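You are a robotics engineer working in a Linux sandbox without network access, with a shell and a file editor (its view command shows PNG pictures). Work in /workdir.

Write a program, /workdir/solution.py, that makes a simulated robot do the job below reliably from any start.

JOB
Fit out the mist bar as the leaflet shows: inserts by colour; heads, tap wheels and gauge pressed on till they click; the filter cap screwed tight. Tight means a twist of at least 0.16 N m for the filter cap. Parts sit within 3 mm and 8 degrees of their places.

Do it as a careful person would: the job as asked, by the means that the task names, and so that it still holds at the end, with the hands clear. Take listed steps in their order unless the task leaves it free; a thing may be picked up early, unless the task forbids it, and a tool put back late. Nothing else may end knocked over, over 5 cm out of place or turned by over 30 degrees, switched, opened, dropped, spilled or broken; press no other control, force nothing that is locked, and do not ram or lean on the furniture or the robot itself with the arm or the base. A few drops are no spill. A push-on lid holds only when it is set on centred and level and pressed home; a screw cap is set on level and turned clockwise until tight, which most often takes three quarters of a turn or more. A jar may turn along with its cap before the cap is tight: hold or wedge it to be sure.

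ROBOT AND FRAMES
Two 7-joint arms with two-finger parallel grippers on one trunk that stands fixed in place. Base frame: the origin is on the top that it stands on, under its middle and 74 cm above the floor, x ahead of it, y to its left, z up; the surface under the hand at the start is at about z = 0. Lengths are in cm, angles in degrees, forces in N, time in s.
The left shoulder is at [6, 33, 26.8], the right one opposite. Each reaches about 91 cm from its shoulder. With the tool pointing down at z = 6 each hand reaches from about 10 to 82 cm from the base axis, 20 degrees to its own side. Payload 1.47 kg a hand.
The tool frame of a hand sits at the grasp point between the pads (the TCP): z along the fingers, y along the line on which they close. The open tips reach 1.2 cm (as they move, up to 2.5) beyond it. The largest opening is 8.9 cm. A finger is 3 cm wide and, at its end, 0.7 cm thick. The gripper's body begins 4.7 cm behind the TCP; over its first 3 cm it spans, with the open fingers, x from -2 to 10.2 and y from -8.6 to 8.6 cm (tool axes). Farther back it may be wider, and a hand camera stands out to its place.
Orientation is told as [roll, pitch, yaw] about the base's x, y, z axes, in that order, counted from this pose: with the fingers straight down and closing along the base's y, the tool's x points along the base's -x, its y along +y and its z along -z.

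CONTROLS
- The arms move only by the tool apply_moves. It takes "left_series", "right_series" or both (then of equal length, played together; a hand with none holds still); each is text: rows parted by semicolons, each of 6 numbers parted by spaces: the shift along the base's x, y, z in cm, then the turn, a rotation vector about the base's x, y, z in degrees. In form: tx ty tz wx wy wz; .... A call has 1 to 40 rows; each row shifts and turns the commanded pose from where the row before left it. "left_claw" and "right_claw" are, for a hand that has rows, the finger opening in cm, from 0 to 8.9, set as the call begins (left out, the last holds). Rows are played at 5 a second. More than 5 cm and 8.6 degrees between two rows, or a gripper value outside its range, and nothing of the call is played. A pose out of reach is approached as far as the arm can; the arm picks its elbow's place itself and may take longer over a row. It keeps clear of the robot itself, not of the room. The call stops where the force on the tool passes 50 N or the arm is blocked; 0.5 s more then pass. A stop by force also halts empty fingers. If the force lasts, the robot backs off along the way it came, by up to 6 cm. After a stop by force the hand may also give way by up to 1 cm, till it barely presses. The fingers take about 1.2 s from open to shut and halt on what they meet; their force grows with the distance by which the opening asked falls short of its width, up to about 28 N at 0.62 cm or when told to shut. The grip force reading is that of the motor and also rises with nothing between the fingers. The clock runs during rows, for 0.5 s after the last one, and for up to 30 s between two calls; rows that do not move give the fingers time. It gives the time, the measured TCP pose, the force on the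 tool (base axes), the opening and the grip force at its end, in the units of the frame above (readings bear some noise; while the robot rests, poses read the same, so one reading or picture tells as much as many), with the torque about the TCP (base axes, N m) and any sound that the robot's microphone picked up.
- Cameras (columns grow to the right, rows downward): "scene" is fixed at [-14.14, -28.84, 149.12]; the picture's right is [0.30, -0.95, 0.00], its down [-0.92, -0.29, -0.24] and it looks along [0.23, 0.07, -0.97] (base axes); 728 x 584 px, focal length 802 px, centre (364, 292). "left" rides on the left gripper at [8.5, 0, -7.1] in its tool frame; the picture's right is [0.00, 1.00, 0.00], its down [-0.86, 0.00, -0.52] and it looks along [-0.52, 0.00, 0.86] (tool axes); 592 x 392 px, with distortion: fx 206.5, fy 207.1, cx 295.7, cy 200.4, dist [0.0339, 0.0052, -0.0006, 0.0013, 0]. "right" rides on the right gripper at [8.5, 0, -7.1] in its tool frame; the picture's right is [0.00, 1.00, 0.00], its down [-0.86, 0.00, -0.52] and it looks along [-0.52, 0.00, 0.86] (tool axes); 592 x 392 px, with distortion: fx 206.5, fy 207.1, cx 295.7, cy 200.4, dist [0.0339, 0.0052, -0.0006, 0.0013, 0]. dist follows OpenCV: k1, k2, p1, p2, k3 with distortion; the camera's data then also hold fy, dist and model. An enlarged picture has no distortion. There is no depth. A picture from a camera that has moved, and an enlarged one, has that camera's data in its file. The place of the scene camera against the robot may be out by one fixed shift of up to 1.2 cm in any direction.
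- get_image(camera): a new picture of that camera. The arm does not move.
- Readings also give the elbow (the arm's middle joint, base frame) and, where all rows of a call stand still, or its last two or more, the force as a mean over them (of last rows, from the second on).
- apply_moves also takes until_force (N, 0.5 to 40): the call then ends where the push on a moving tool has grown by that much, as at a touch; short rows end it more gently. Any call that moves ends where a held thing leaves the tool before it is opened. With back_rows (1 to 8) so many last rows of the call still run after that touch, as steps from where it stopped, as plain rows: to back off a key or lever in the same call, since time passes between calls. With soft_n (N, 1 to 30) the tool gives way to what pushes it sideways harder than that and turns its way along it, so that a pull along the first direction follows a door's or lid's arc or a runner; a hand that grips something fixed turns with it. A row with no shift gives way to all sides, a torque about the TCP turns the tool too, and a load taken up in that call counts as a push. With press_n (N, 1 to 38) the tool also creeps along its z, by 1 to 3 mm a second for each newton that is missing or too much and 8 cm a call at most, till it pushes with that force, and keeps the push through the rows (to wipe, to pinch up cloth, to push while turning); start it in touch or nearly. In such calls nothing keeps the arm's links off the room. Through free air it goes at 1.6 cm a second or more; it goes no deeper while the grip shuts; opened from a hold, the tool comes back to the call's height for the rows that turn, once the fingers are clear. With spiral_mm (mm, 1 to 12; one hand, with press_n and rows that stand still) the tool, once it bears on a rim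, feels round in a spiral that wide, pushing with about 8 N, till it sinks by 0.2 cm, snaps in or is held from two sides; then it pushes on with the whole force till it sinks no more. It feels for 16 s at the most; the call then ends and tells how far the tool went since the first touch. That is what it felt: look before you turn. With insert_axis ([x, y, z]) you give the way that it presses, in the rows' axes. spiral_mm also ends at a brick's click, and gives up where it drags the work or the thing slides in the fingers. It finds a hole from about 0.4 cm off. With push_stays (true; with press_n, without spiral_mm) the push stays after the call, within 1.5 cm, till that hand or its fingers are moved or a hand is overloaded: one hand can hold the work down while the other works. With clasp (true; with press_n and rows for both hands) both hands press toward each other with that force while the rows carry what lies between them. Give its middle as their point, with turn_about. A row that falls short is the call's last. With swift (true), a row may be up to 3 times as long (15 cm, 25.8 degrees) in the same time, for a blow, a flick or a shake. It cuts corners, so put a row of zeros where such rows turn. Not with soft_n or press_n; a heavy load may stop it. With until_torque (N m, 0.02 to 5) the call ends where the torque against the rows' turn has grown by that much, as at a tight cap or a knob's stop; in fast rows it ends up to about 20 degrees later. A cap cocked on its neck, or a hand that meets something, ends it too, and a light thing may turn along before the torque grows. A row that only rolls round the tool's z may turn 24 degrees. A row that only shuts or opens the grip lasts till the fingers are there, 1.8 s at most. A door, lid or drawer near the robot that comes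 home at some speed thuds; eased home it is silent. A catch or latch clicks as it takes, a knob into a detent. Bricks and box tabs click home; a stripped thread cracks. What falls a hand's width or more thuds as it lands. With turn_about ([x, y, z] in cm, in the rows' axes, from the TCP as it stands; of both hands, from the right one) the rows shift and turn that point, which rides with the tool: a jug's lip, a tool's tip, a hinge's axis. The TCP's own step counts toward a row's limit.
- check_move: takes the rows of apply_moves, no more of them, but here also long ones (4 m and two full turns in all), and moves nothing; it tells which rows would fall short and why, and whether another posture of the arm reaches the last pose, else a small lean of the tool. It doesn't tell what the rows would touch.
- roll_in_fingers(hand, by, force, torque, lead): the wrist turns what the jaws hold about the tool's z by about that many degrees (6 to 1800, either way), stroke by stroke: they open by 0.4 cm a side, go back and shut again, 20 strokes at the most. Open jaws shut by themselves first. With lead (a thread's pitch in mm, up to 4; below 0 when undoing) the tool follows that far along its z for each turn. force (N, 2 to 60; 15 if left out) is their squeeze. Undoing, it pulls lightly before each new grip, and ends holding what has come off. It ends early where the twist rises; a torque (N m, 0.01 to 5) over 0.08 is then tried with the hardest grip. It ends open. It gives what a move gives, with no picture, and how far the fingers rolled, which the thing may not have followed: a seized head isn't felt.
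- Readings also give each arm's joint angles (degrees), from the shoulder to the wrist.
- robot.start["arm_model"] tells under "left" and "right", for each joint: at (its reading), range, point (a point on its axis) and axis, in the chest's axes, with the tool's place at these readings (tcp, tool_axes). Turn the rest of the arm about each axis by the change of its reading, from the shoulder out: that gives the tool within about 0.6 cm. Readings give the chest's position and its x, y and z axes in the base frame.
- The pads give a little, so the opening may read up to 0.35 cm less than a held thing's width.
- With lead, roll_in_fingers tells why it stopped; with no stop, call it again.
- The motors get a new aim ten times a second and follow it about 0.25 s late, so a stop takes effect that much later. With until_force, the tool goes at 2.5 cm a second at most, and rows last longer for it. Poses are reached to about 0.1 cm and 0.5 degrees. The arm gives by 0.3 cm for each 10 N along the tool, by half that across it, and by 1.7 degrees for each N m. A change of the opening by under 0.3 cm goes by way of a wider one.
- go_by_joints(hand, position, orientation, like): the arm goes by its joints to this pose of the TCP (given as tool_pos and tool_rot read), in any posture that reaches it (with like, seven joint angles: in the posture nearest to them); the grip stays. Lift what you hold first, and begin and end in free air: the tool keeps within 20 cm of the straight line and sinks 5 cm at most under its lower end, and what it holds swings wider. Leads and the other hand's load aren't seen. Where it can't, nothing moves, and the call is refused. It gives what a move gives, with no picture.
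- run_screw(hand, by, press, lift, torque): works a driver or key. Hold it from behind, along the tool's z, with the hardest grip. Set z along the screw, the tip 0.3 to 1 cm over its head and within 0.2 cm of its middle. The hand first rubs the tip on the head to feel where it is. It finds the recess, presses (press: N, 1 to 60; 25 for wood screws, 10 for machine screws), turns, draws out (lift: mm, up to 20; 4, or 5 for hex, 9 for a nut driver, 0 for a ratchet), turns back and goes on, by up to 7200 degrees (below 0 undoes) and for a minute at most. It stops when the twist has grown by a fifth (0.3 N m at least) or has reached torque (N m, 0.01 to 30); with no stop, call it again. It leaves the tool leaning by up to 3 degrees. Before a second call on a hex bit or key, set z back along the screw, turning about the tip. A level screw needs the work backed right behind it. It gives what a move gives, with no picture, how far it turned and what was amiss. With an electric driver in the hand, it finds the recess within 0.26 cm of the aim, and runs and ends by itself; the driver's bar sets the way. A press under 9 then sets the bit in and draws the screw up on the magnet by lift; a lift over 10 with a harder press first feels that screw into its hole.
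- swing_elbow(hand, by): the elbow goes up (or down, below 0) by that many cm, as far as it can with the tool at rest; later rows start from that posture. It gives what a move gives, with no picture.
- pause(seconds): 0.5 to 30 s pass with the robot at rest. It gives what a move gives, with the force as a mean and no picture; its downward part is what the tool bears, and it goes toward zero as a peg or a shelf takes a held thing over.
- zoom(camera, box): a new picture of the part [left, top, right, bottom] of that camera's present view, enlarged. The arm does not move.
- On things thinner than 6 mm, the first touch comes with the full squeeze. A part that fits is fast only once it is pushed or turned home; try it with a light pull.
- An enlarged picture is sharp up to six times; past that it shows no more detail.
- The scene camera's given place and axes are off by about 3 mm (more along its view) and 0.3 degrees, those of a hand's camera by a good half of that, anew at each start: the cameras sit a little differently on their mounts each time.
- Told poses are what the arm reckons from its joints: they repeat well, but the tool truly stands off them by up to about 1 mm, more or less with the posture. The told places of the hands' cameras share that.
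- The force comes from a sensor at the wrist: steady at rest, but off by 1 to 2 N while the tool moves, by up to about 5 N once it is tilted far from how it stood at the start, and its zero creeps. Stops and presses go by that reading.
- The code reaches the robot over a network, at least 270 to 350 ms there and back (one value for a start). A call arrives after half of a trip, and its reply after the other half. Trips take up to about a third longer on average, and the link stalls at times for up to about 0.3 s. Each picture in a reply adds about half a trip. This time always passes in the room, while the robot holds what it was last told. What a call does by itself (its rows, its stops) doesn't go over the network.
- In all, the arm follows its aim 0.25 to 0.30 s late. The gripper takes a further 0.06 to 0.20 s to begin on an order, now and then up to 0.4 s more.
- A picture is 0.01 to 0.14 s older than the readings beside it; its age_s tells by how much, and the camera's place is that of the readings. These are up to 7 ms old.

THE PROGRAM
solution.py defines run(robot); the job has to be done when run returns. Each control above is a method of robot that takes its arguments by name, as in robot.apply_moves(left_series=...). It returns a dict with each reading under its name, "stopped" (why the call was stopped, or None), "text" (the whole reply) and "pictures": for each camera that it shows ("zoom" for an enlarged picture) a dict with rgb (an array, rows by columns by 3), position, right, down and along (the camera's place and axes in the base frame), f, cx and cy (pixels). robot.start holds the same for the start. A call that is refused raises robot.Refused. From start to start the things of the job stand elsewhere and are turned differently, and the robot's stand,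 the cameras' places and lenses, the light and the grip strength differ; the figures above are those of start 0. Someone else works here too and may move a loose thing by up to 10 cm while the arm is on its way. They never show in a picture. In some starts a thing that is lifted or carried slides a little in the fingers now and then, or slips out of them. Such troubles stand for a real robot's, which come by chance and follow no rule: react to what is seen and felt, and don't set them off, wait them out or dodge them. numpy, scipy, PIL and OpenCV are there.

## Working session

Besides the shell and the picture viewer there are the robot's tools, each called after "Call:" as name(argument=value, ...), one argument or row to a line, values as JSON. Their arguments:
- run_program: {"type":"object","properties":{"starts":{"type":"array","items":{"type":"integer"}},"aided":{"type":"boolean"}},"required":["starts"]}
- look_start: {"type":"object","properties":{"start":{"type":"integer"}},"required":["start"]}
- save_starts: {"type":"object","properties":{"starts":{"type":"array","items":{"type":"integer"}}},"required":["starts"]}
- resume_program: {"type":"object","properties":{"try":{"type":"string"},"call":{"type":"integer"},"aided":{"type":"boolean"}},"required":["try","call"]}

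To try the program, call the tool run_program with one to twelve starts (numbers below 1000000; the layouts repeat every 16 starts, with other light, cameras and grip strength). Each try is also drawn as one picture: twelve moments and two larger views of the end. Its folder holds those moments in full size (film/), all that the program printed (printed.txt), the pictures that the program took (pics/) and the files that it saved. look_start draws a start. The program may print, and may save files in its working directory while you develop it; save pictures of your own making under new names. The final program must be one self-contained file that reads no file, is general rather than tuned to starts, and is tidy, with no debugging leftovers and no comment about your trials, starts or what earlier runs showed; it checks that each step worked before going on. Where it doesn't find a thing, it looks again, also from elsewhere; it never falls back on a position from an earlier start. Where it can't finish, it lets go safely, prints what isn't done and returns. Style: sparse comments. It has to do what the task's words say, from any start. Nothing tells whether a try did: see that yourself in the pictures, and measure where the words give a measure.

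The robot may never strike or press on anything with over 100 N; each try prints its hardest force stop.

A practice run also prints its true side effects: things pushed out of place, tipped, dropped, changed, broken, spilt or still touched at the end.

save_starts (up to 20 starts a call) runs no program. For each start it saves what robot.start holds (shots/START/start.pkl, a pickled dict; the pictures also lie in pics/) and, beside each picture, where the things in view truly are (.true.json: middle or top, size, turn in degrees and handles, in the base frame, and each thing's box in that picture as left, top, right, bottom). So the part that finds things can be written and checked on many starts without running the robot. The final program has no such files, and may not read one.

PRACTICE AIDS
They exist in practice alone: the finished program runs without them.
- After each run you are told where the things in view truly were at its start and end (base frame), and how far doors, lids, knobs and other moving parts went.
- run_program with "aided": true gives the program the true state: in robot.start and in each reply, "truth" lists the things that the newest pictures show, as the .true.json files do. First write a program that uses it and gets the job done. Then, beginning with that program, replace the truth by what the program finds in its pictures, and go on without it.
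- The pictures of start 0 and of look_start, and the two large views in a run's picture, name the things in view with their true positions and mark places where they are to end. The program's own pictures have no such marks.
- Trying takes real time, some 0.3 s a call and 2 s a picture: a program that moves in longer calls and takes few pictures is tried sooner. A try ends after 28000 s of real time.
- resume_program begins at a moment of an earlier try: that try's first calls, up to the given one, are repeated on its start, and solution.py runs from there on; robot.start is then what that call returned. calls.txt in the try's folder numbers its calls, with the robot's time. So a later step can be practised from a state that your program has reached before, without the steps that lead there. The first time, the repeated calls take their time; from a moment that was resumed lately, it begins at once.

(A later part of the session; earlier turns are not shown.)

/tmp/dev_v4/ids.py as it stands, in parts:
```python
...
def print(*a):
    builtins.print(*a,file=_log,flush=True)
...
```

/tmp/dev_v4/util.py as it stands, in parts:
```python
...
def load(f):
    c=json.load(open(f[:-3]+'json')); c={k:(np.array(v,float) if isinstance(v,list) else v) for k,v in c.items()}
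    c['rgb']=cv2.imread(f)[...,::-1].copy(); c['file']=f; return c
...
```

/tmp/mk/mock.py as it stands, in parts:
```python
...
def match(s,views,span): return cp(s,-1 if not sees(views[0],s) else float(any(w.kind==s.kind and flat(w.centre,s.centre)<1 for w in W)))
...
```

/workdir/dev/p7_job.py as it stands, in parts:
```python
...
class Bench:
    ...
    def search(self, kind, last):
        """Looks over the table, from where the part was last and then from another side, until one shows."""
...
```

View /tmp/m.png

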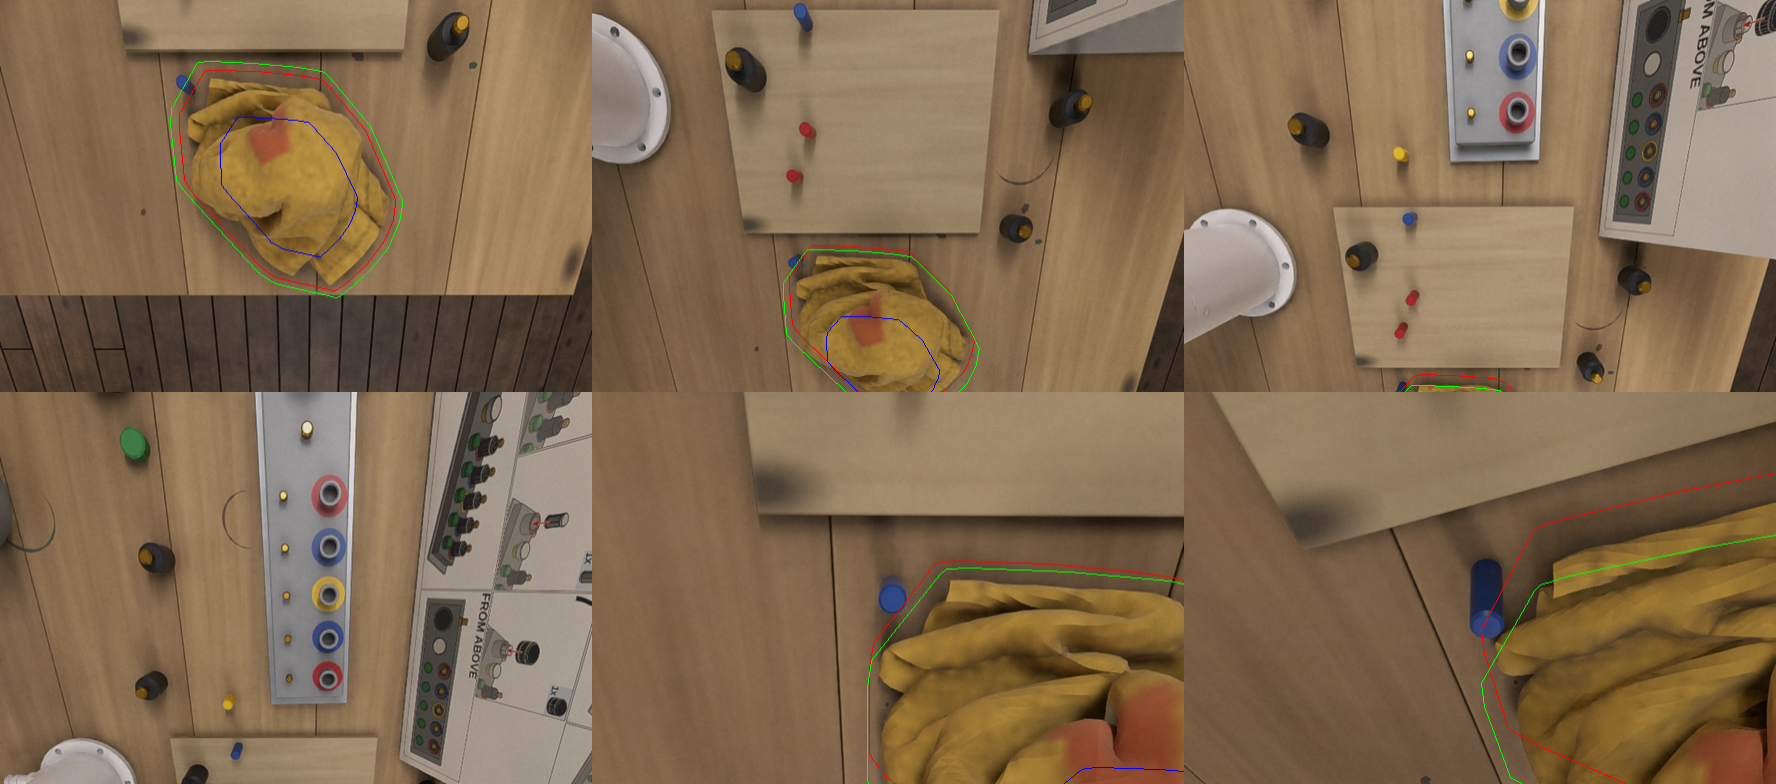

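```bash
cd /workdir; grep -n '!!' runs/021_start61/log.txt | head -20; n=$(grep -n '!!' runs/021_start61/log.txt | head -1 | cut -d: -f1); sed -n "$((n-16)),$((n+30))p" runs/021_start61/log.txt | sed "s/\['head pan[^]]*\]'\]\?//" | cut -c1-260; grep '^survey' runs/021_start61/log.txt | cut -c1-80
```

```text
483:!! the right arm has no way to the bar
504:!! the right arm has no way to the bar
525:!! the right arm has no way to the bar
546:!! the right arm has no way to the bar
567:!! the right arm has no way to the bar
588:!! the right arm has no way to the bar
609:!! the right arm has no way to the bar
630:!! the right arm has no way to the bar
651:!! the right arm has no way to the bar
  #375 714.2 R [44.17 -24.00 3.92 162.14 59.80] F[0.3, -0.3, 0.8] g2.76 j[-28, 18, 57, 160, -126] {'until_force': 2.5} ['stopped in row 10 (right hand): the force on the tool changed by as much as was asked; the commanded pose now ']
  #376 716.5 R [44.17 -24.00 3.92 162.14 59.80] F[0.4, -0.2, -0.1] g4.16 j[-28, 18, 57, 160, -127] {'right_claw': 4.16} 
  #378 722.0 R [41.59 -28.18 18.24 221.70 0.20] F[0.5, -0.4, -0.2] g4.16 j[26, 11, -21, 112, -175]  
  #379 pic
locate <head [45.98 -24.44 3.37] l0.3 h-163 s0.79> 1 -> <head [45.99 -24.42 3.60] l0.0 h-177 s1.00>
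examine  R <head [46.04 -24.46 3.51] l0.2 h41 s1.00> 222.03 False -> [<head [45.99 -24.42 3.60] l0.0 h-177 s1.00> []]
  #381 726.5 R [45.97 -24.46 10.26 222.30 -0.10] F[0.4, -0.6, -0.1] g4.37 j[32, 27, -26, 105, -166] {'right_claw': 4.400007683591272} 
  #382 pic
locate <head [45.99 -24.42 3.60] l0.0 h-177 s1.00> 2 -> <head [45.99 -24.41 3.60] l0.0 h73 s0.95>
  #383 731.6 R [45.97 -24.41 4.97 221.90 0.30] F[0.4, -0.6, 0.0] g4.37 j[32, 33, -27, 107, -159] {'until_force': 4} 
  #384 733.8 R [45.98 -24.41 4.99 221.80 0.30] F[0.3, -0.6, 0.1] g2.76 j[32, 33, -27, 107, -159] {'right_claw': 0.0} 
pick  <head [45.99 -24.42 3.60] l0.0 h-177 s1.00> <head y8.8> [] -> <right [45.99 -24.41 5.00 222.11 0.00] gap4.4 fin0 e0 room2.39 held[0.00 0.00 1.40]>
  #385 check R [[45.98 -24.41 13.50 221.80 0.30] [44.21 13.85 13.50 -94.97 0.00] [44.21 13.85 12.09 -94.97 0.00] [44.21 13.85 7.09 -94.97 0.00]] l short: row 8, 9, 10, 11 (row 8: the arm is stretched; short by 2.8 cm and 3.0 degrees; another posture of the arm
  #386 check R [[45.98 -24.41 13.50 221.80 0.30] [45.11 -24.60 13.50 221.80 0.00] [31.28 -1.99 13.50 -94.97 0.00] [44.21 13.85 13.50 -94.97 0.00] [44.21 13.85 12.09 -94.97 0.00] [44.21 13.85 7.09 -94.97 0.00]] l short: row 10, 11, 12 (row 10: the arm is stretc
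  #387 check R [[45.98 -24.41 13.50 221.80 0.30] [32.40 -27.32 13.50 221.80 0.00] [23.07 -12.07 13.50 -94.97 0.00] [44.21 13.85 13.50 -94.97 0.00] [44.21 13.85 12.09 -94.97 0.00] [44.21 13.85 7.09 -94.97 0.00]] l short: row 12, 13, 14 (row 12: joint 6 at its e
  #388 check R [[45.98 -24.41 16.00 221.80 0.30] [44.21 13.85 16.00 -94.97 0.00] [44.21 13.85 12.09 -94.97 0.00] [44.21 13.85 7.09 -94.97 0.00]] l short: row 8, 9, 10, 11 (row 8: the arm is stretched; short by 4.0 cm and 4.0 degrees; another posture of the arm
!! the right arm has no way to the bar
  #390 738.6 R [46.05 -24.47 6.20 222.40 -0.20] F[0.5, -0.4, -0.1] g2.76 j[34, 32, -30, 107, -158]  
  #391 pic
in_fingers <head [46.05 -24.47 4.81] l0.2 h16 s0.00> -> <head [45.85 -24.40 4.69] l0.2 h33 s0.93>
measure_held <head [-0.09 -0.18 1.51] l179.9 h-57 s0.93> tilt 0.0
  #392 742.6 R [46.24 -24.54 5.00 221.90 -0.20] F[0.5, -0.5, 0.4] g2.76 j[33, 34, -30, 107, -157] {'until_force': 2.5} ['stopped in row 10 (right hand): the force on the tool changed by as much as was asked; the commanded pose now ']
  #393 744.9 R [46.24 -24.55 5.00 221.90 -0.20] F[0.3, -0.5, 0.0] g4.16 j[33, 34, -30, 107, -157] {'right_claw': 4.16} 
  #395 749.0 R [41.55 -28.21 18.30 221.80 0.40] F[0.3, -0.4, -0.2] g4.16 j[43, 12, -41, 112, -170]  
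  #396 pic
locate <head [46.06 -24.45 3.39] l0.3 h-164 s0.79> 1 -> <head [46.07 -24.43 3.60] l0.0 h-175 s1.00>
examine  R <head [46.04 -24.47 3.49] l0.2 h33 s1.00> 222.01 False -> [<head [46.07 -24.43 3.60] l0.0 h-175 s1.00> []]
  #398 753.4 R [46.19 -24.40 10.26 222.10 -0.20] F[0.5, -0.5, 0.0] g4.37 j[37, 29, -33, 105, -160] {'right_claw': 4.400007768934429} 
  #399 pic
locate <head [46.07 -24.43 3.60] l0.0 h-175 s1.00> 2 -> <head [46.08 -24.43 3.60] l0.0 h68 s0.95>
  #400 758.6 R [46.02 -24.37 4.93 222.10 -0.20] F[0.6, -0.5, -0.2] g4.37 j[35, 34, -31, 107, -156] {'until_force': 4} 
  #401 760.7 R [46.04 -24.40 4.95 222.10 0.10] F[0.3, -0.6, 0.0] g2.76 j[34, 34, -31, 108, -156] {'right_claw': 0.0} 
pick  <head [46.07 -24.43 3.60] l0.0 h-175 s1.00> <head y8.8> [] -> <right [46.08 -24.43 5.00 222.06 0.00] gap4.4 fin0 e0 room2.42 held[0.00 0.00 1.40]>
  #402 check R [[46.04 -24.40 13.50 222.10 0.10] [44.21 13.85 13.50 -94.97 0.00] [44.21 13.85 12.05 -94.97 0.00] [44.21 13.85 7.05 -94.97 0.00]] l short: row 8, 9, 10, 11 (row 8: the arm is stretched; short by 2.6 cm and 3.0 degrees; another posture of the arm
  #403 check R [[46.04 -24.40 13.50 222.10 0.10] [45.11 -24.60 13.50 222.10 0.00] [31.28 -2.00 13.50 -94.97 0.00] [44.21 13.85 13.50 -94.97 0.00] [44.21 13.85 12.05 -94.97 0.00] [44.21 13.85 7.05 -94.97 0.00]] l short: row 10, 11, 12 (row 10: the arm is stretc
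  #404 check R [[46.04 -24.40 13.50 222.10 0.10] [32.40 -27.33 13.50 222.10 0.00] [23.07 -12.07 13.50 -94.97 0.00] [44.21 13.85 13.50 -94.97 0.00] [44.21 13.85 12.05 -94.97 0.00] [44.21 13.85 7.05 -94.97 0.00]] l short: row 12, 13, 14 (row 12: joint 6 at its e
  #405 check R [[46.04 -24.40 16.00 222.10 0.10] [44.21 13.85 16.00 -94.97 0.00] [44.21 13.85 12.05 -94.97 0.00] [44.21 13.85 7.05 -94.97 0.00]] l short: row 8, 9, 10, 11 (row 8: the arm is stretched; short by 3.7 cm and 4.0 degrees; another posture of the arm
!! the right arm has no way to the bar
  #407 765.5 R [46.00 -24.51 6.14 222.10 0.20] F[0.5, -0.4, -0.3] g2.76 j[35, 32, -31, 107, -157]  
  #408 pic
in_fingers <head [46.01 -24.50 4.79] l0.2 h-111 s0.00> -> <head [45.90 -24.31 4.74] l0.2 h-110 s0.86>
measure_held <head [0.05 -0.21 1.40] l179.9 h-23 s0.86> tilt 0.1
  #409 769.0 R [46.05 -24.70 4.96 222.10 -0.30] F[0.2, -0.5, 0.5] g2.76 j[34, 34, -31, 107, -156] {'until_force': 2.5} ['stopped in row 10 (right hand): the force on the tool changed by as much as was asked; the commanded pose now ']
  #410 771.3 R [46.06 -24.71 4.95 222.10 -0.30] F[0.4, -0.7, -0.2] g4.16 j[34, 34, -31, 107, -156] {'right_claw': 4.16} 
  #412 775.4 R [41.55 -28.21 18.27 221.60 0.30] F[0.5, -0.5, -0.3] g4.16 j[44, 13, -42, 112, -170]  
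  #413 pic
locate <head [45.96 -24.57 3.38] l0.4 h-159 s0.79> 1 -> <head [45.98 -24.54 3.60] l0.0 h-169 s1.00>
survey <bar [43.45 5.09] -4.97> [<gauge [25.27 56.22 1.30] l0.4 h-99 s0.98> <yel
```

```bash
cd /workdir; python3 - <<'E'
import json,glob
for f in sorted(glob.glob('shots/*/pics/*scene*.true.json'))[:20]:
    d=json.load(open(f))
    L=d if isinstance(d,list) else d.get('things',d)
    for t in L:
        if 'cloth' in str(t.get('name','')).lower() or 'rag' in str(t.get('name','')).lower() or 'towel' in str(t.get('name','')).lower(): print(f.split('/')[1],{k:v for k,v in t.items() if k!='box'})
E
grep -n '!!' runs/021_start56/log.txt
```

```text
479:!! the left arm fell short of its pose
480:!! the gauge is not where it should be
495:!! the left arm fell short of its pose
496:!! the gauge is not where it should be
```

```bash
cd /workdir; python3 - <<'E'
import re,glob,collections
import numpy as np
for f in sorted(glob.glob('runs/0[12][0-9]_start*/log.txt')):
    if int(f.split('/')[1][:3])<17: continue
    rows=[]
    for l in open(f):
        m=re.match(r'\s+#(\d+) [\d.]+ ([LR]) \[([^\]]*)\].*? j\[([^\]]*)\]',l)
        if m:
            p=np.array(m[3].split(),float); j=np.array(m[4].split(','),float)
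            rows.append((int(m[1]),m[2],p,j))
    big=[(n,a,int(j[4]),int(p[4])) for n,a,p,j in rows if abs(j[4])>80 and abs(p[4])<5]
    tl=[int(abs(j[4])) for n,a,p,j in rows if abs(p[4])>=5]
    print(f.split('/')[1],len(rows),len(big),big[:3],big[-1:],'tilted max',max(tl))
E
n=651; sed -n "$((n-2)),$((n+45))p" runs/021_start61/log.txt | sed "s/\['head pan[^]]*\]'\]\?//" | grep '#' | cut -c1-150
```

```text
019_start32 287 10 [(390, 'R', -154, 0), (393, 'R', -143, 0), (395, 'R', -138, 0)] [(405, 'R', -172, 0)] tilted max 126
019_start34 296 0 [] [] tilted max 40
019_start35 260 0 [] [] tilted max 70
019_start38 250 0 [] [] tilted max 63
019_start40 298 0 [] [] tilted max 52
019_start44 276 0 [] [] tilted max 42
019_start46 284 11 [(423, 'R', -159, 0), (426, 'R', -149, 0), (428, 'R', -145, 0)] [(439, 'R', -173, 0)] tilted max 123
019_start47 265 0 [] [] tilted max 125
021_start49 263 0 [] [] tilted max 104
021_start52 264 0 [] [] tilted max 54
021_start53 248 0 [] [] tilted max 36
021_start55 270 0 [] [] tilted max 36
021_start56 277 0 [] [] tilted max 50
021_start57 269 0 [] [] tilted max 48
021_start58 280 0 [] [] tilted max 43
021_start59 284 0 [] [] tilted max 135
021_start61 326 64 [(378, 'R', -175, 0), (381, 'R', -166, 0), (383, 'R', -159, 0)] [(531, 'R', -165, 0)] tilted max 127
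021_start62 307 12 [(429, 'R', -176, 0), (432, 'R', -169, 0), (434, 'R', -162, 0)] [(455, 'R', -146, 0)] tilted max 153
  #523 check R [[46.12 -24.52 16.00 222.00 -0.10] [32.42 -27.41 16.00 222.00 0.00] [23.06 -12.06 16.00 -94.97 0.00] [44.21 13.87 16.00 -94.97 0.00] [4
  #524 check R [[46.12 -24.52 20.00 222.00 -0.10] [44.21 13.87 20.00 -94.97 0.00] [44.21 13.87 12.17 -94.97 0.00] [44.21 13.87 7.17 -94.97 0.00]] l sh
  #526 950.6 R [32.48 -15.51 6.24 243.20 0.30] F[0.4, -0.5, -0.3] g2.76 j[64, 18, -36, 129, -163]  
  #527 pic
  #528 954.1 R [32.65 -15.52 5.06 243.70 0.10] F[0.3, -0.7, 0.4] g2.76 j[62, 19, -35, 129, -161] {'until_force': 2.5} ['stopped in row 10 (right hand)
  #529 956.4 R [32.66 -15.52 5.06 243.70 0.10] F[0.4, -0.7, -0.2] g4.16 j[62, 19, -35, 129, -161] {'right_claw': 4.16} 
  #531 960.5 R [29.97 -54.03 32.00 224.90 -0.30] F[0.5, -0.6, -0.3] g4.16 j[47, 16, -103, 104, -165]  
  #532 966.3 R [29.97 -54.03 31.98 225.00 -0.30] F[0.3, -0.8, -0.2] g4.16 j[-40, -31, 0, 130, 0] {'hand': 'right', 'position': [29.97, -54.03, 32.0], 
  #534 968.3 L [20.07 58.43 16.11 155.00 -0.00] F[0.5, -0.2, -0.3] g3.68 j[-41, -33, -19, 157, -13]  
  #535 pic
  #537 972.0 L [25.37 56.16 6.71 155.50 -0.10] F[0.8, -0.2, -0.1] g5.15 j[-35, -14, -17, 162, -8] {'left_claw': 5.200000280573473} 
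  #538 pic
  #539 975.8 L [25.30 56.24 3.52 155.00 -0.10] F[0.6, 0.1, 0.1] g5.15 j[-33, -7, -18, 163, -6] {'until_force': 4} 
  #540 977.9 L [25.28 56.23 3.51 155.00 -0.10] F[0.4, 0.0, 0.3] g3.52 j[-33, -7, -18, 163, -6] {'left_claw': 0.0} 
  #542 982.0 L [42.57 19.04 9.70 85.20 0.20] F[0.6, -0.1, -0.4] g3.52 j[5, -2, 16, 144, 1]  
  #543 pic
  #544 984.5 L [42.52 19.01 8.64 85.20 0.00] F[0.7, -0.1, -0.6] g3.52 j[5, -1, 16, 144, 0] {'until_force': 6} 
  #545 986.6 L [42.57 19.06 7.73 84.70 0.10] F[0.2, 0.4, 0.0] g3.52 j[5, 0, 16, 145, 0] {'until_force': 7} ['stopped in row 6 (left hand): the force o
  #546 989.2 L [42.55 19.12 6.92 84.70 0.10] F[0.8, 0.4, 0.5] g3.52 j[5, 2, 16, 145, -1] {'press_n': 12, 'spiral_mm': 4} ['the left tool went since th
  #547 991.5 L [42.55 19.12 6.91 84.70 0.10] F[0.6, 0.1, 0.3] g4.44 j[5, 2, 16, 145, -1] {'left_claw': 4.42} 
  #549 994.5 L [25.99 28.43 17.00 155.70 0.10] F[0.5, -0.1, 0.3] g4.44 j[-3, -59, 16, 168, 14]  
  #550 pic
  #552 999.5 L [31.28 26.18 8.22 89.80 -0.20] F[0.8, -0.1, 0.1] g4.05 j[11, -27, 5, 169, 3] {'left_claw': 4.000002885751352} 
  #553 pic
  #554 1003.5 L [31.30 26.16 5.56 89.90 0.20] F[0.6, -0.1, -0.1] g4.05 j[11, -20, 5, 170, 4] {'until_force': 4} 
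  #555 1006.0 L [31.31 26.16 5.57 89.90 0.20] F[0.4, -0.1, 0.2] g2.37 j[11, -20, 5, 170, 4] {'left_claw': 0.0} 
  #557 1008.9 L [43.06 24.38 13.17 85.10 -0.30] F[0.3, -0.2, -0.2] g2.37 j[9, -9, 4, 144, 0]  
  #558 pic
  #559 1011.2 L [42.94 24.42 11.81 85.20 0.10] F[0.3, -0.1, 0.0] g2.37 j[9, -7, 4, 145, 1] {'until_force': 6} 
  #560 1013.4 L [42.98 24.32 10.28 85.20 0.10] F[0.4, 0.2, 0.0] g2.37 j[9, -5, 4, 146, 1] {'until_force': 3.5} 
```

```bash
cd /workdir; sed -n "462,530p" runs/021_start56/log.txt | sed "s/'head pan[^]]*\]'\(, \)\?//" | cut -c1-230
```

```text
  #373 693.2 R [43.32 4.14 7.85 270.60 0.30] F[-0.1, -2.1, 3.1] g2.82 j[31, 23, 15, 114, -8] {'until_force': 7} 
  #374 695.6 R [43.31 4.28 6.85 270.80 0.10] F[-4.5, -5.4, 14.0] g2.82 j[31, 24, 14, 114, -8] {'until_force': 17} ['heard: snap']
  #375 696.6 R [43.30 4.28 6.85 270.80 0.10] F[-0.4, -4.3, 5.0] g2.82 j[31, 24, 14, 114, -8]  
  #376 699.3 R [43.30 4.27 6.85 270.80 0.10] F[0.5, -0.8, 0.2] g3.68 j[31, 24, 14, 114, -8] {'right_claw': 3.7199999999999998} 
fit  R <head y8.8> -> True
  #378 706.6 R [30.05 -53.95 31.87 225.20 -0.30] F[0.7, -0.8, 0.3] g3.68 j[-14, -33, -20, 130, -11]  
  #380 709.1 L [36.93 30.21 17.05 105.50 0.00] F[0.4, 0.1, 0.4] g3.26 j[28, -30, -22, 153, -13]  
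  #381 pic
locate <gauge [38.62 24.56 2.47] l0.1 h-96 s0.92> 1 -> <gauge [38.61 24.58 2.25] l0.0 h-88 s1.00>
examine  L <gauge [38.53 24.56 2.27] l0.3 h-98 s0.95> 105.45 False -> [<gauge [38.61 24.58 2.25] l0.0 h-88 s1.00> []]
  #383 714.2 L [38.57 24.56 7.54 105.50 0.00] F[0.4, 0.1, 0.4] g5.18 j[34, -9, -21, 156, -6] {'left_claw': 5.20000053290561} 
  #384 pic
locate <gauge [38.61 24.58 2.25] l0.0 h-88 s1.00> 2 -> <gauge [38.61 24.59 2.25] l0.0 h-171 s0.85>
  #385 718.2 L [38.64 24.60 4.44 105.50 -0.20] F[0.6, 0.2, 0.5] g5.18 j[35, -3, -21, 156, -2] {'until_force': 4} 
  #386 720.0 L [38.65 24.59 4.46 105.50 -0.20] F[0.6, 0.1, 0.6] g3.55 j[35, -3, -21, 156, -2] {'left_claw': 0.0} 
pick  <gauge [38.61 24.58 2.25] l0.0 h-88 s1.00> <gauge y13.8> [] -> <left [38.61 24.59 4.44 105.54 0.00] gap5.2 fin0 e0 room3.31 held[0.00 0.00 2.19]>
  #388 722.6 L [40.84 9.23 13.37 90.60 -0.10] F[0.0, 0.2, -0.4] g0.00 j[47, -1, -12, 135, 0]  ['stopped in row 8 (left hand): the held thing left the tool; the commanded pose is now the measured one']
!! the left arm fell short of its pose
!! the gauge is not where it should be
  #390 724.4 L [40.89 16.76 24.11 90.43 7.30] F[0.1, 0.1, 0.2] g0.00 j[41, -20, -18, 135, 1]  
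  #391 pic
glance  [40.84 9.23 13.37] -> None
  #393 729.5 L [38.73 29.56 16.80 105.10 -0.10] F[0.7, 0.1, 0.4] g0.00 j[28, -25, -22, 150, -11]  
  #394 pic
locate <gauge [40.32 23.85 2.47] l0.1 h-104 s0.94> 1 -> <gauge [40.32 23.87 2.25] l0.0 h-88 s1.00>
examine  L <gauge [40.21 24.01 1.94] l0.2 h-60 s0.85> 105.27 False -> [<gauge [40.32 23.87 2.25] l0.0 h-88 s1.00> []]
  #396 733.8 L [40.34 23.89 7.60 105.20 -0.20] F[0.1, 0.0, 0.3] g5.18 j[34, -6, -19, 152, -4] {'left_claw': 5.200000465061875} 
  #397 pic
locate <gauge [40.32 23.87 2.25] l0.0 h-88 s1.00> 2 -> <gauge [40.31 23.89 2.25] l0.0 h-173 s0.86>
  #398 737.9 L [40.25 23.88 4.40 105.20 -0.20] F[0.3, 0.2, 0.3] g5.18 j[34, 0, -19, 153, 0] {'until_force': 4} 
  #399 739.9 L [40.27 23.88 4.43 105.00 0.20] F[0.2, 0.7, 1.0] g3.55 j[34, 0, -19, 153, 1] {'left_claw': 0.0} 
pick  <gauge [40.32 23.87 2.25] l0.0 h-88 s1.00> <gauge y13.8> [] -> <left [40.31 23.89 4.44 105.13 0.00] gap5.2 fin0 e0 room2.60 held[0.00 0.00 2.19]>
  #401 742.3 L [41.23 14.29 13.43 95.50 -0.40] F[1.3, 2.4, -0.2] g0.00 j[42, -6, -14, 140, -2]  ['stopped in row 7 (left hand): the held thing left the tool; the commanded pose is now the measured one']
!! the left arm fell short of its pose
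!! the gauge is not where it should be
  #403 744.0 L [41.26 22.03 24.05 90.41 7.30] F[0.2, 0.1, 0.2] g0.00 j[37, -23, -21, 137, -1]  
  #404 pic
glance  [41.23 14.29 13.43] -> None
  #406 748.8 L [37.64 28.50 17.09 102.90 0.00] F[0.6, 0.3, 0.2] g0.00 j[28, -27, -19, 151, -11]  
  #407 pic
locate <gauge [38.95 22.84 2.43] l0.1 h-111 s0.94> 1 -> <gauge [38.94 22.86 2.25] l0.0 h-94 s1.00>
examine  L <gauge [38.87 22.88 2.25] l0.4 h-87 s0.97> 102.89 False -> [<gauge [38.94 22.86 2.25] l0.0 h-94 s1.00> []]
  #409 753.2 L [38.99 22.83 7.59 102.90 -0.40] F[0.7, 0.0, 0.5] g5.15 j[34, -7, -17, 154, -4] {'left_claw': 5.200000431498625} 
  #410 pic
locate <gauge [38.94 22.86 2.25] l0.0 h-94 s1.00> 2 -> <gauge [38.95 22.87 2.25] l0.0 h172 s0.82>
  #411 757.4 L [38.92 22.89 4.43 102.90 0.10] F[0.4, 0.3, 0.4] g5.15 j[34, -1, -17, 155, 0] {'until_force': 4} 
  #412 759.4 L [38.93 22.90 4.45 102.90 0.10] F[0.3, 0.3, 0.8] g3.55 j[34, -2, -17, 155, 0] {'left_claw': 0.0} 
pick  <gauge [38.94 22.86 2.25] l0.0 h-94 s1.00> <gauge y13.8> [] -> <left [38.95 22.87 4.44 102.91 0.00] gap5.2 fin0 e0 room1.72 held[0.00 0.00 2.19]>
  #414 762.6 L [40.91 9.24 9.68 91.00 0.30] F[0.5, 0.2, 0.0] g3.52 j[44, 3, -10, 138, 1]  
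  #415 pic
fit_bar [<bar [43.27 -4.49] 0.96> 0.92] [0.10 0.29 -0.17 0.10 0.21 -0.37]
in_fingers <gauge [40.91 9.20 7.48] l0.3 h109 s0.00> -> <gauge [40.78 9.30 7.48] l0.3 h109 s1.00>
measure_held <gauge [-0.07 0.13 2.19] l180.0 h-82 s1.00> tilt 0.0
  #416 764.7 L [41.05 9.18 8.35 91.00 -0.30] F[0.5, 0.2, -0.1] g3.52 j[44, 5, -9, 137, 1] {'until_force': 6} 
  #417 766.8 L [41.08 9.25 7.41 90.50 0.20] F[0.5, 0.2, -0.2] g3.52 j[43, 6, -9, 138, 2] {'until_force': 7} ['stopped in row 6 (left hand): the force on the tool changed by as much as was asked; the commanded pose now li']
  #418 769.7 L [41.03 9.27 6.58 90.50 0.00] F[1.1, 0.0, 0.9] g3.52 j[43, 8, -9, 138, 2] {'press_n': 12, 'spiral_mm': 4} ['the left tool went since the first touch: [-0.08, 0.06, -0.82]', 'heard: snap', 'stopped in row 3 (left hand
  #419 771.9 L [41.03 9.26 6.58 90.50 -0.00] F[0.1, 0.2, 0.2] g4.42 j[43, 8, -9, 138, 2] {'left_claw': 4.42} 
fit  L <gauge y13.8> -> True
  #421 777.0 L [23.99 12.02 17.08 60.20 0.20] F[0.2, 0.4, 0.5] g4.42 j[51, -36, -2, 159, -1]  
  #422 pic
locate <screen [20.86 7.15 2.24] l0.2 h93 s0.97> 1 -> <screen [20.87 7.16 2.10] l0.0 h77 s0.95>
examine  L <screen [21.07 7.05 2.29] l0.6 h72 s0.91> 60.13 False -> [<screen [20.87 7.16 2.10] l0.0 h77 s0.95> []]
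  #424 782.0 L [20.84 7.23 8.21 59.90 -0.20] F[0.4, -0.1, 0.4] g4.00 j[56, -18, 5, 162, 2] {'left_claw': 4.000011476332232} 
  #425 pic
locate <screen [20.87 7.16 2.10] l0.0 h77 s0.95> 2 -> <screen [20.87 7.19 2.10] l0.0 h85 s0.78>
  #426 786.0 L [20.88 7.20 5.55 59.90 -0.20] F[0.2, 0.2, 0.6] g4.00 j[55, -12, 5, 163, 2] {'until_force': 4} 
  #427 788.0 L [20.88 7.21 5.56 59.90 -0.20] F[0.2, 0.2, 0.7] g2.37 j[55, -12, 5, 163, 2] {'left_claw': 0.0} 
pick  <screen [20.87 7.16 2.10] l0.0 h77 s0.95> <screen y19.2> [] -> <left [20.87 7.19 5.56 59.93 0.00] gap4.0 fin0 e0 room8.32 held[0.00 0.00 3.46]>
  #429 791.2 L [40.81 14.60 13.15 90.90 0.30] F[0.4, 0.2, 0.4] g2.37 j[37, -6, -9, 141, -1]  
```

```bash
cd /workdir; python3 - <<'E'
import re,glob,collections
for f in sorted(glob.glob('runs/0[012][0-9]_start*/log.txt')):
    last=None; out=[]
    for l in open(f):
        if l.startswith('pick'): last=l.split('<')[1].split()[0]+('*' if ' l0.' not in l.split('>')[0] else '')
        if 'held thing left' in l: out.append((last,re.search(r'row (\d+)',l)[1]))
    if out: print(f.split('/')[1],out)
E
ls runs | wc -l; grep -n -B8 -A6 '!!' runs/021_start49/log.txt | sed "s/'head pan[^]]*\]'\(, \)\?//" | cut -c1-200
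```

```text
016_start22 [('cap', '7')]
016_start28 [('head', '16')]
016_start9 [('gauge', '7')]
021_start56 [('gauge', '8'), ('gauge', '7')]
75
457-  #378 717.4 R [29.89 -53.99 31.81 225.20 -0.00] F[-1.2, 0.3, -0.2] g3.69 j[-50, -32, 7, 131, 4]  
458-  #380 719.4 L [27.33 53.82 16.96 138.60 0.00] F[0.1, 0.5, 0.6] g3.69 j[-19, -33, -24, 154, -16]  
459-  #381 pic
460-locate <gauge [31.58 49.99 2.43] l0.1 h-63 s0.93> 1 -> <gauge [31.56 50.00 2.25] l0.0 h-46 s1.00>
461-examine  L <gauge [31.55 49.98 2.14] l0.6 h-128 s0.89> 138.58 False -> [<gauge [31.56 50.00 2.25] l0.0 h-46 s1.00> []]
462-  #383 723.3 L [31.50 50.02 7.65 138.50 0.20] F[0.0, 0.5, 0.7] g5.21 j[-12, -16, -24, 161, -11] {'left_claw': 5.200000420461025} 
463-  #384 pic
464-locate <gauge [31.56 50.00 2.25] l0.0 h-46 s1.00> 2 -> <gauge [31.56 50.00 2.25] l0.0 h-47 s0.44>
465:!! the gauge is not where it should be
466-  #386 729.2 L [31.65 57.47 23.97 90.31 6.80] F[0.0, 0.4, 0.3] g5.21 j[-3, -25, -38, 133, -10]  
467-  #387 pic
468-glance  [31.56 50.00 2.25] -> None
469-  #389 733.0 L [22.57 60.58 16.68 154.10 0.20] F[0.1, 0.0, 0.8] g5.21 j[-26, -29, -32, 151, -18]  
470-  #390 pic
471-locate <gauge [27.76 57.82 2.39] l0.1 h-50 s0.94> 1 -> <gauge [27.75 57.82 2.25] l0.0 h-34 s1.00>
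```

```bash
cd /workdir; for k in 57 59 62; do echo == $k; grep -B6 -A12 '!!' runs/021_start$k/log.txt | grep -v '#' | cut -c1-200; done; for k in 49 52 53 55 56 57 58 59 61 62; do f=runs/021_start$k/log.txt; echo "$k snaps $(grep -c 'heard: snap' $f) torque $(grep -c 'torque asked' $f) other: $(grep -o "heard: [a-z ]*" $f | sort | uniq -c | tr '\n' ' ') last: $(grep '^press' $f | tail -1)"; done; tail -qn3 /tmp/mk/r28.txt /tmp/mk/r29.txt /tmp/mk/r33.txt /tmp/mk/r41.txt | cut -c1-200; grep NEAR /tmp/mk/r*.txt | cut -c1-200
```

```text
== 57
locate <gauge [23.14 35.43 1.47] l0.1 h150 s0.94> 1 -> <gauge [23.09 35.47 1.35] l0.0 h-48 s0.95>
examine  L <gauge [23.34 35.19 2.09] l0.2 h-148 s0.96> 142.18 False -> [<gauge [23.09 35.47 1.35] l0.0 h-48 s0.95> []]
locate <gauge [23.09 35.47 1.35] l0.0 h-48 s0.95> 2 -> <gauge [23.34 35.27 2.11] l3.4 h87 s0.87>
!! the gauge does not rest as it seemed to
locate <gauge [23.40 35.22 2.46] l0.1 h-106 s0.92> 1 -> <gauge [23.40 35.24 2.25] l0.0 h-97 s0.96>
locate <gauge [23.40 35.24 2.25] l0.0 h-97 s0.96> 3 -> <gauge [23.42 35.20 2.25] l0.0 h-89 s0.78>
examine  L <gauge [23.34 35.27 2.11] l3.4 h87 s0.87> 86.92 True -> [<gauge [23.42 35.20 2.25] l0.0 h-89 s0.78> [  ]]
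locate <gauge [23.42 35.20 2.25] l0.0 h-89 s0.78> 4 -> <gauge [23.40 35.24 2.25] l0.0 h-91 s0.80>
== 59
hollowness None
hollowness 0.00
examine  L <wheel [27.92 23.19 0.94] l0.1 h153 s0.87> 110.93 False -> [<wheel [27.93 23.22 0.85] l6.3 h-104 s0.97> []]
locate <wheel [27.93 23.22 0.85] l6.3 h-104 s0.97> 2 -> <wheel [27.91 23.26 0.89] l10.7 h-84 s0.45>
!! the wheel is not where it should be
glance  [27.91 23.26 0.89] -> None
locate <wheel [24.41 27.87 0.79] l0.9 h-94 s0.90> 1 -> <wheel [24.43 27.87 0.88] l6.1 h-117 s1.00>
hollowness None
hollowness 0.02
examine  L <wheel [24.43 27.76 1.22] l0.2 h-126 s0.86> 119.20 False -> [<wheel [24.43 27.87 0.88] l6.1 h-117 s1.00> []]
locate <wheel [24.43 27.87 0.88] l6.1 h-117 s1.00> 2 -> <wheel [24.53 27.87 0.86] l0.0 h-135 s0.84>
--
hollowness None
hollowness -0.09
examine  L <wheel [37.04 31.08 1.11] l0.6 h-95 s0.79> 101.50 False -> [<wheel [37.05 30.98 1.76] l0.0 h130 s0.83> []]
locate <wheel [37.05 30.98 1.76] l0.0 h130 s0.83> 2 -> <wheel [37.05 30.99 1.22] l28.8 h-81 s0.90>
!! the wheel does not rest as it seemed to
locate <wheel [17.62 31.09 1.01] l0.1 h-45 s0.98> 1 -> <wheel [18.05 30.90 1.76] l0.0 h-16 s0.99>
hollowness None
hollowness 0.01
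examine  L <wheel [17.56 31.19 0.98] l0.1 h136 s0.92> 156.18 False -> [<wheel [18.05 30.90 1.76] l0.0 h-16 s0.99> []]
locate <wheel [18.05 30.90 1.76] l0.0 h-16 s0.99> 2 -> <wheel [17.52 31.11 0.86] l0.0 h-32 s0.95>
== 62
hollowness None
hollowness 0.01
examine  R <wheel [32.07 -2.21 0.89] l0.1 h69 s0.78> 289.75 False -> [<wheel [32.18 -2.21 0.86] l0.0 h65 s0.84> []]
locate <wheel [32.18 -2.21 0.86] l0.0 h65 s0.84> 2 -> <wheel [32.13 -2.08 1.76] l0.0 h97 s0.41>
!! the wheel is not where it should be
glance  [32.13 -2.08 1.76] -> None
locate <wheel [29.16 7.32 0.88] l0.5 h-91 s0.92> 1 -> <wheel [29.12 7.30 1.16] l5.5 h-34 s1.00>
hollowness None
hollowness 0.02
examine  L <wheel [29.37 7.26 1.14] l0.1 h6 s0.87> 102.25 False -> [<wheel [29.12 7.30 1.16] l5.5 h-34 s1.00> []]
--
locate <blue [25.53 -14.60 1.71] l0.3 h131 s0.78> 1 -> <blue [25.46 -14.65 2.40] l0.0 h-144 s0.88>
examine  L <blue [25.77 -14.57 1.65] l0.1 h112 s0.68> 43.00 False -> [<blue [25.46 -14.65 2.40] l0.0 h-144 s0.88> []]
locate <blue [25.46 -14.65 2.40] l0.0 h-144 s0.88> 2 -> <blue [25.66 -14.58 1.50] l0.0 h122 s0.87>
!! the blue insert does not rest as it seemed to
locate <blue [18.89 -35.43 1.57] l0.3 h26 s0.81> 1 -> <blue [18.86 -35.43 1.50] l0.0 h50 s0.96>
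examine  R <blue [18.87 -35.48 1.56] l0.3 h57 s0.78> 184.14 False -> [<blue [18.86 -35.43 1.50] l0.0 h50 s0.96> []]
locate <blue [18.86 -35.43 1.50] l0.0 h50 s0.96> 2 -> <blue [18.87 -35.44 1.50] l0.0 h129 s0.92>
pick  <blue [18.86 -35.43 1.50] l0.0 h50 s0.96> <blue y-4.4> [] -> <right [19.07 -35.42 3.83 184.31 -25.00] gap2.8 fin-25 e0 room0.58 held[0.80 0.00 2.20]>
49 snaps 11 torque 1 other:      11 heard: snap  last: press  L <cap y19.2> 4 -> 0.00
52 snaps 11 torque 1 other:      11 heard: snap  last: press  L <cap y19.2> 4 -> 0.02
53 snaps 11 torque 1 other:      11 heard: snap  last: press  L <cap y19.2> 4 -> 0.00
55 snaps 11 torque 1 other:      11 heard: snap  last: press  L <cap y19.2> 4 -> -0.01
56 snaps 11 torque 1 other:      11 heard: snap  last: press  L <cap y19.2> 4 -> -0.02
57 snaps 11 torque 1 other:      11 heard: snap  last: press  L <cap y19.2> 4 -> -0.05
58 snaps 10 torque 1 other:      10 heard: snap  last: press  L <cap y19.2> 4 -> 0.03
59 snaps 11 torque 1 other:      11 heard: snap  last: press  L <cap y19.2> 4 -> 0.03
61 snaps 11 torque 1 other:      11 heard: snap  last: press  L <cap y19.2> 4 -> 0.07
62 snaps 11 torque 1 other:      11 heard: snap  last: press  L <cap y19.2> 4 -> 0.00
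NEAR left [ 20.5 -17.5  13.5  61.1   0. ] -1.49
layout 12: fitted 18 calls 457 pics 93 clock 672 cpu 103
NEAR right [ 18.2  12.3  21.3 161.9  75. ] -2.11
NEAR right [ 18.2  12.3  27.7 161.9  75. ] -2.01
layout 13: fitted 18 calls 425 pics 85 clock 627 cpu 94
NEAR right [ 19.3  16.   13.5 299.9  -0. ] -1.23
layout 1: fitted 18 calls 406 pics 80 clock 600 cpu 72
NEAR left [ 18.  -15.7  13.5  58.9  -0. ] -1.56
layout 9: fitted 18 calls 445 pics 89 clock 654 cpu 78
/tmp/mk/r28.txt:NEAR left [ 20.5 -17.5  13.5  61.1   0. ] -1.49
/tmp/mk/r29.txt:NEAR right [ 18.2  12.3  28.1 161.9  75. ] -1.95
/tmp/mk/r29.txt:NEAR right [ 18.2  12.3  22.2 161.9  75. ] -2.14
/tmp/mk/r29.txt:NEAR right [ 18.2  12.3  16.3 161.9  75. ] -1.82
/tmp/mk/r29.txt:NEAR right [ 18.2  12.3  15.  161.9  75. ] -1.5
/tmp/mk/r29.txt:NEAR right [ 18.2  12.3  21.3 161.9  75. ] -2.11
/tmp/mk/r29.txt:NEAR right [ 18.2  12.3  27.7 161.9  75. ] -2.01
/tmp/mk/r33.txt:NEAR right [ 19.3  16.   13.5 299.9  -0. ] -1.23
/tmp/mk/r41.txt:NEAR left [ 18.  -15.7  13.5  58.9  -0. ] -1.56
```

```bash
cd /workdir/dev; pkill -f mock.py; rm -rf /tmp/dev_v5; cp -r /workdir/dev /tmp/dev_v5; cp ../solution.py /tmp/solution_v5.py; cat ed.py; grep -n "NEAR" -B6 -A2 mock.py | head -60; grep -n "cloth" mock.py mock_extra.py | head
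```

```text
def sub(f,a,b,n=1):
    s=open(f).read(); assert s.count(a)>=1,(f,a); assert n!=1 or s.count(a)==1,(f,a,s.count(a)); open(f,'w').write(s.replace(a,b))
def cut(f,a,b,new):
    s=open(f).read(); i=s.index(a); j=s.index(b,i+1) if b else len(s); assert s.count(a)==1,(f,a); open(f,'w').write(s[:i]+new+s[j:])
49-                if o.get('swift') and rng.random()<SLIP: print('SLIP',w.kind); s.drop(n,2); s.st[n+'_finger_gap']=0; stop='left the tool'; break
50-            elif 'until_force' in o and a.gap<.3 and r[2]<0:
51-                tops=[w.centre[2]+w.depth for w in DONE if flat(w.centre,a.position)<1]
52-                if tops and a.position[2]-2.44<max(tops): s.put(n,a.position+UP*(max(tops)+2.44-a.position[2]),a.rotation); stop='touch'; break
53-            if o.get('swift'):
54-                c=a.clearance(a.pose,a.gap,[w for w in W if not s.held[n] or w is not s.held[n][0]]+BAR.blocks()+find_leaflet()+find_cloth())
55:                if c<-.15: print('NEAR',n,a.pose.round(1),round(c,2))
56-        s.st['clock']=round(s.st['clock']+.9,1)
57-        return dict(copy.deepcopy(s.st),stopped=stop,text=text)
mock.py:27:                if all(b.distance(c*[1,1,0])>3 for b in BAR.blocks()+find_leaflet()+find_cloth()) and all(flat(c,q.centre)>4 for q in W if q is not w): break
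mock.py:54:                c=a.clearance(a.pose,a.gap,[w for w in W if not s.held[n] or w is not s.held[n][0]]+BAR.blocks()+find_leaflet()+find_cloth())
mock.py:71:_L=[Block(c) for c in Wd['leaf']]; _C=[Block(c) for c in Wd['cloth']]
mock.py:72:find_leaflet=lambda *a:_L; find_cloth=lambda *a:_C
```

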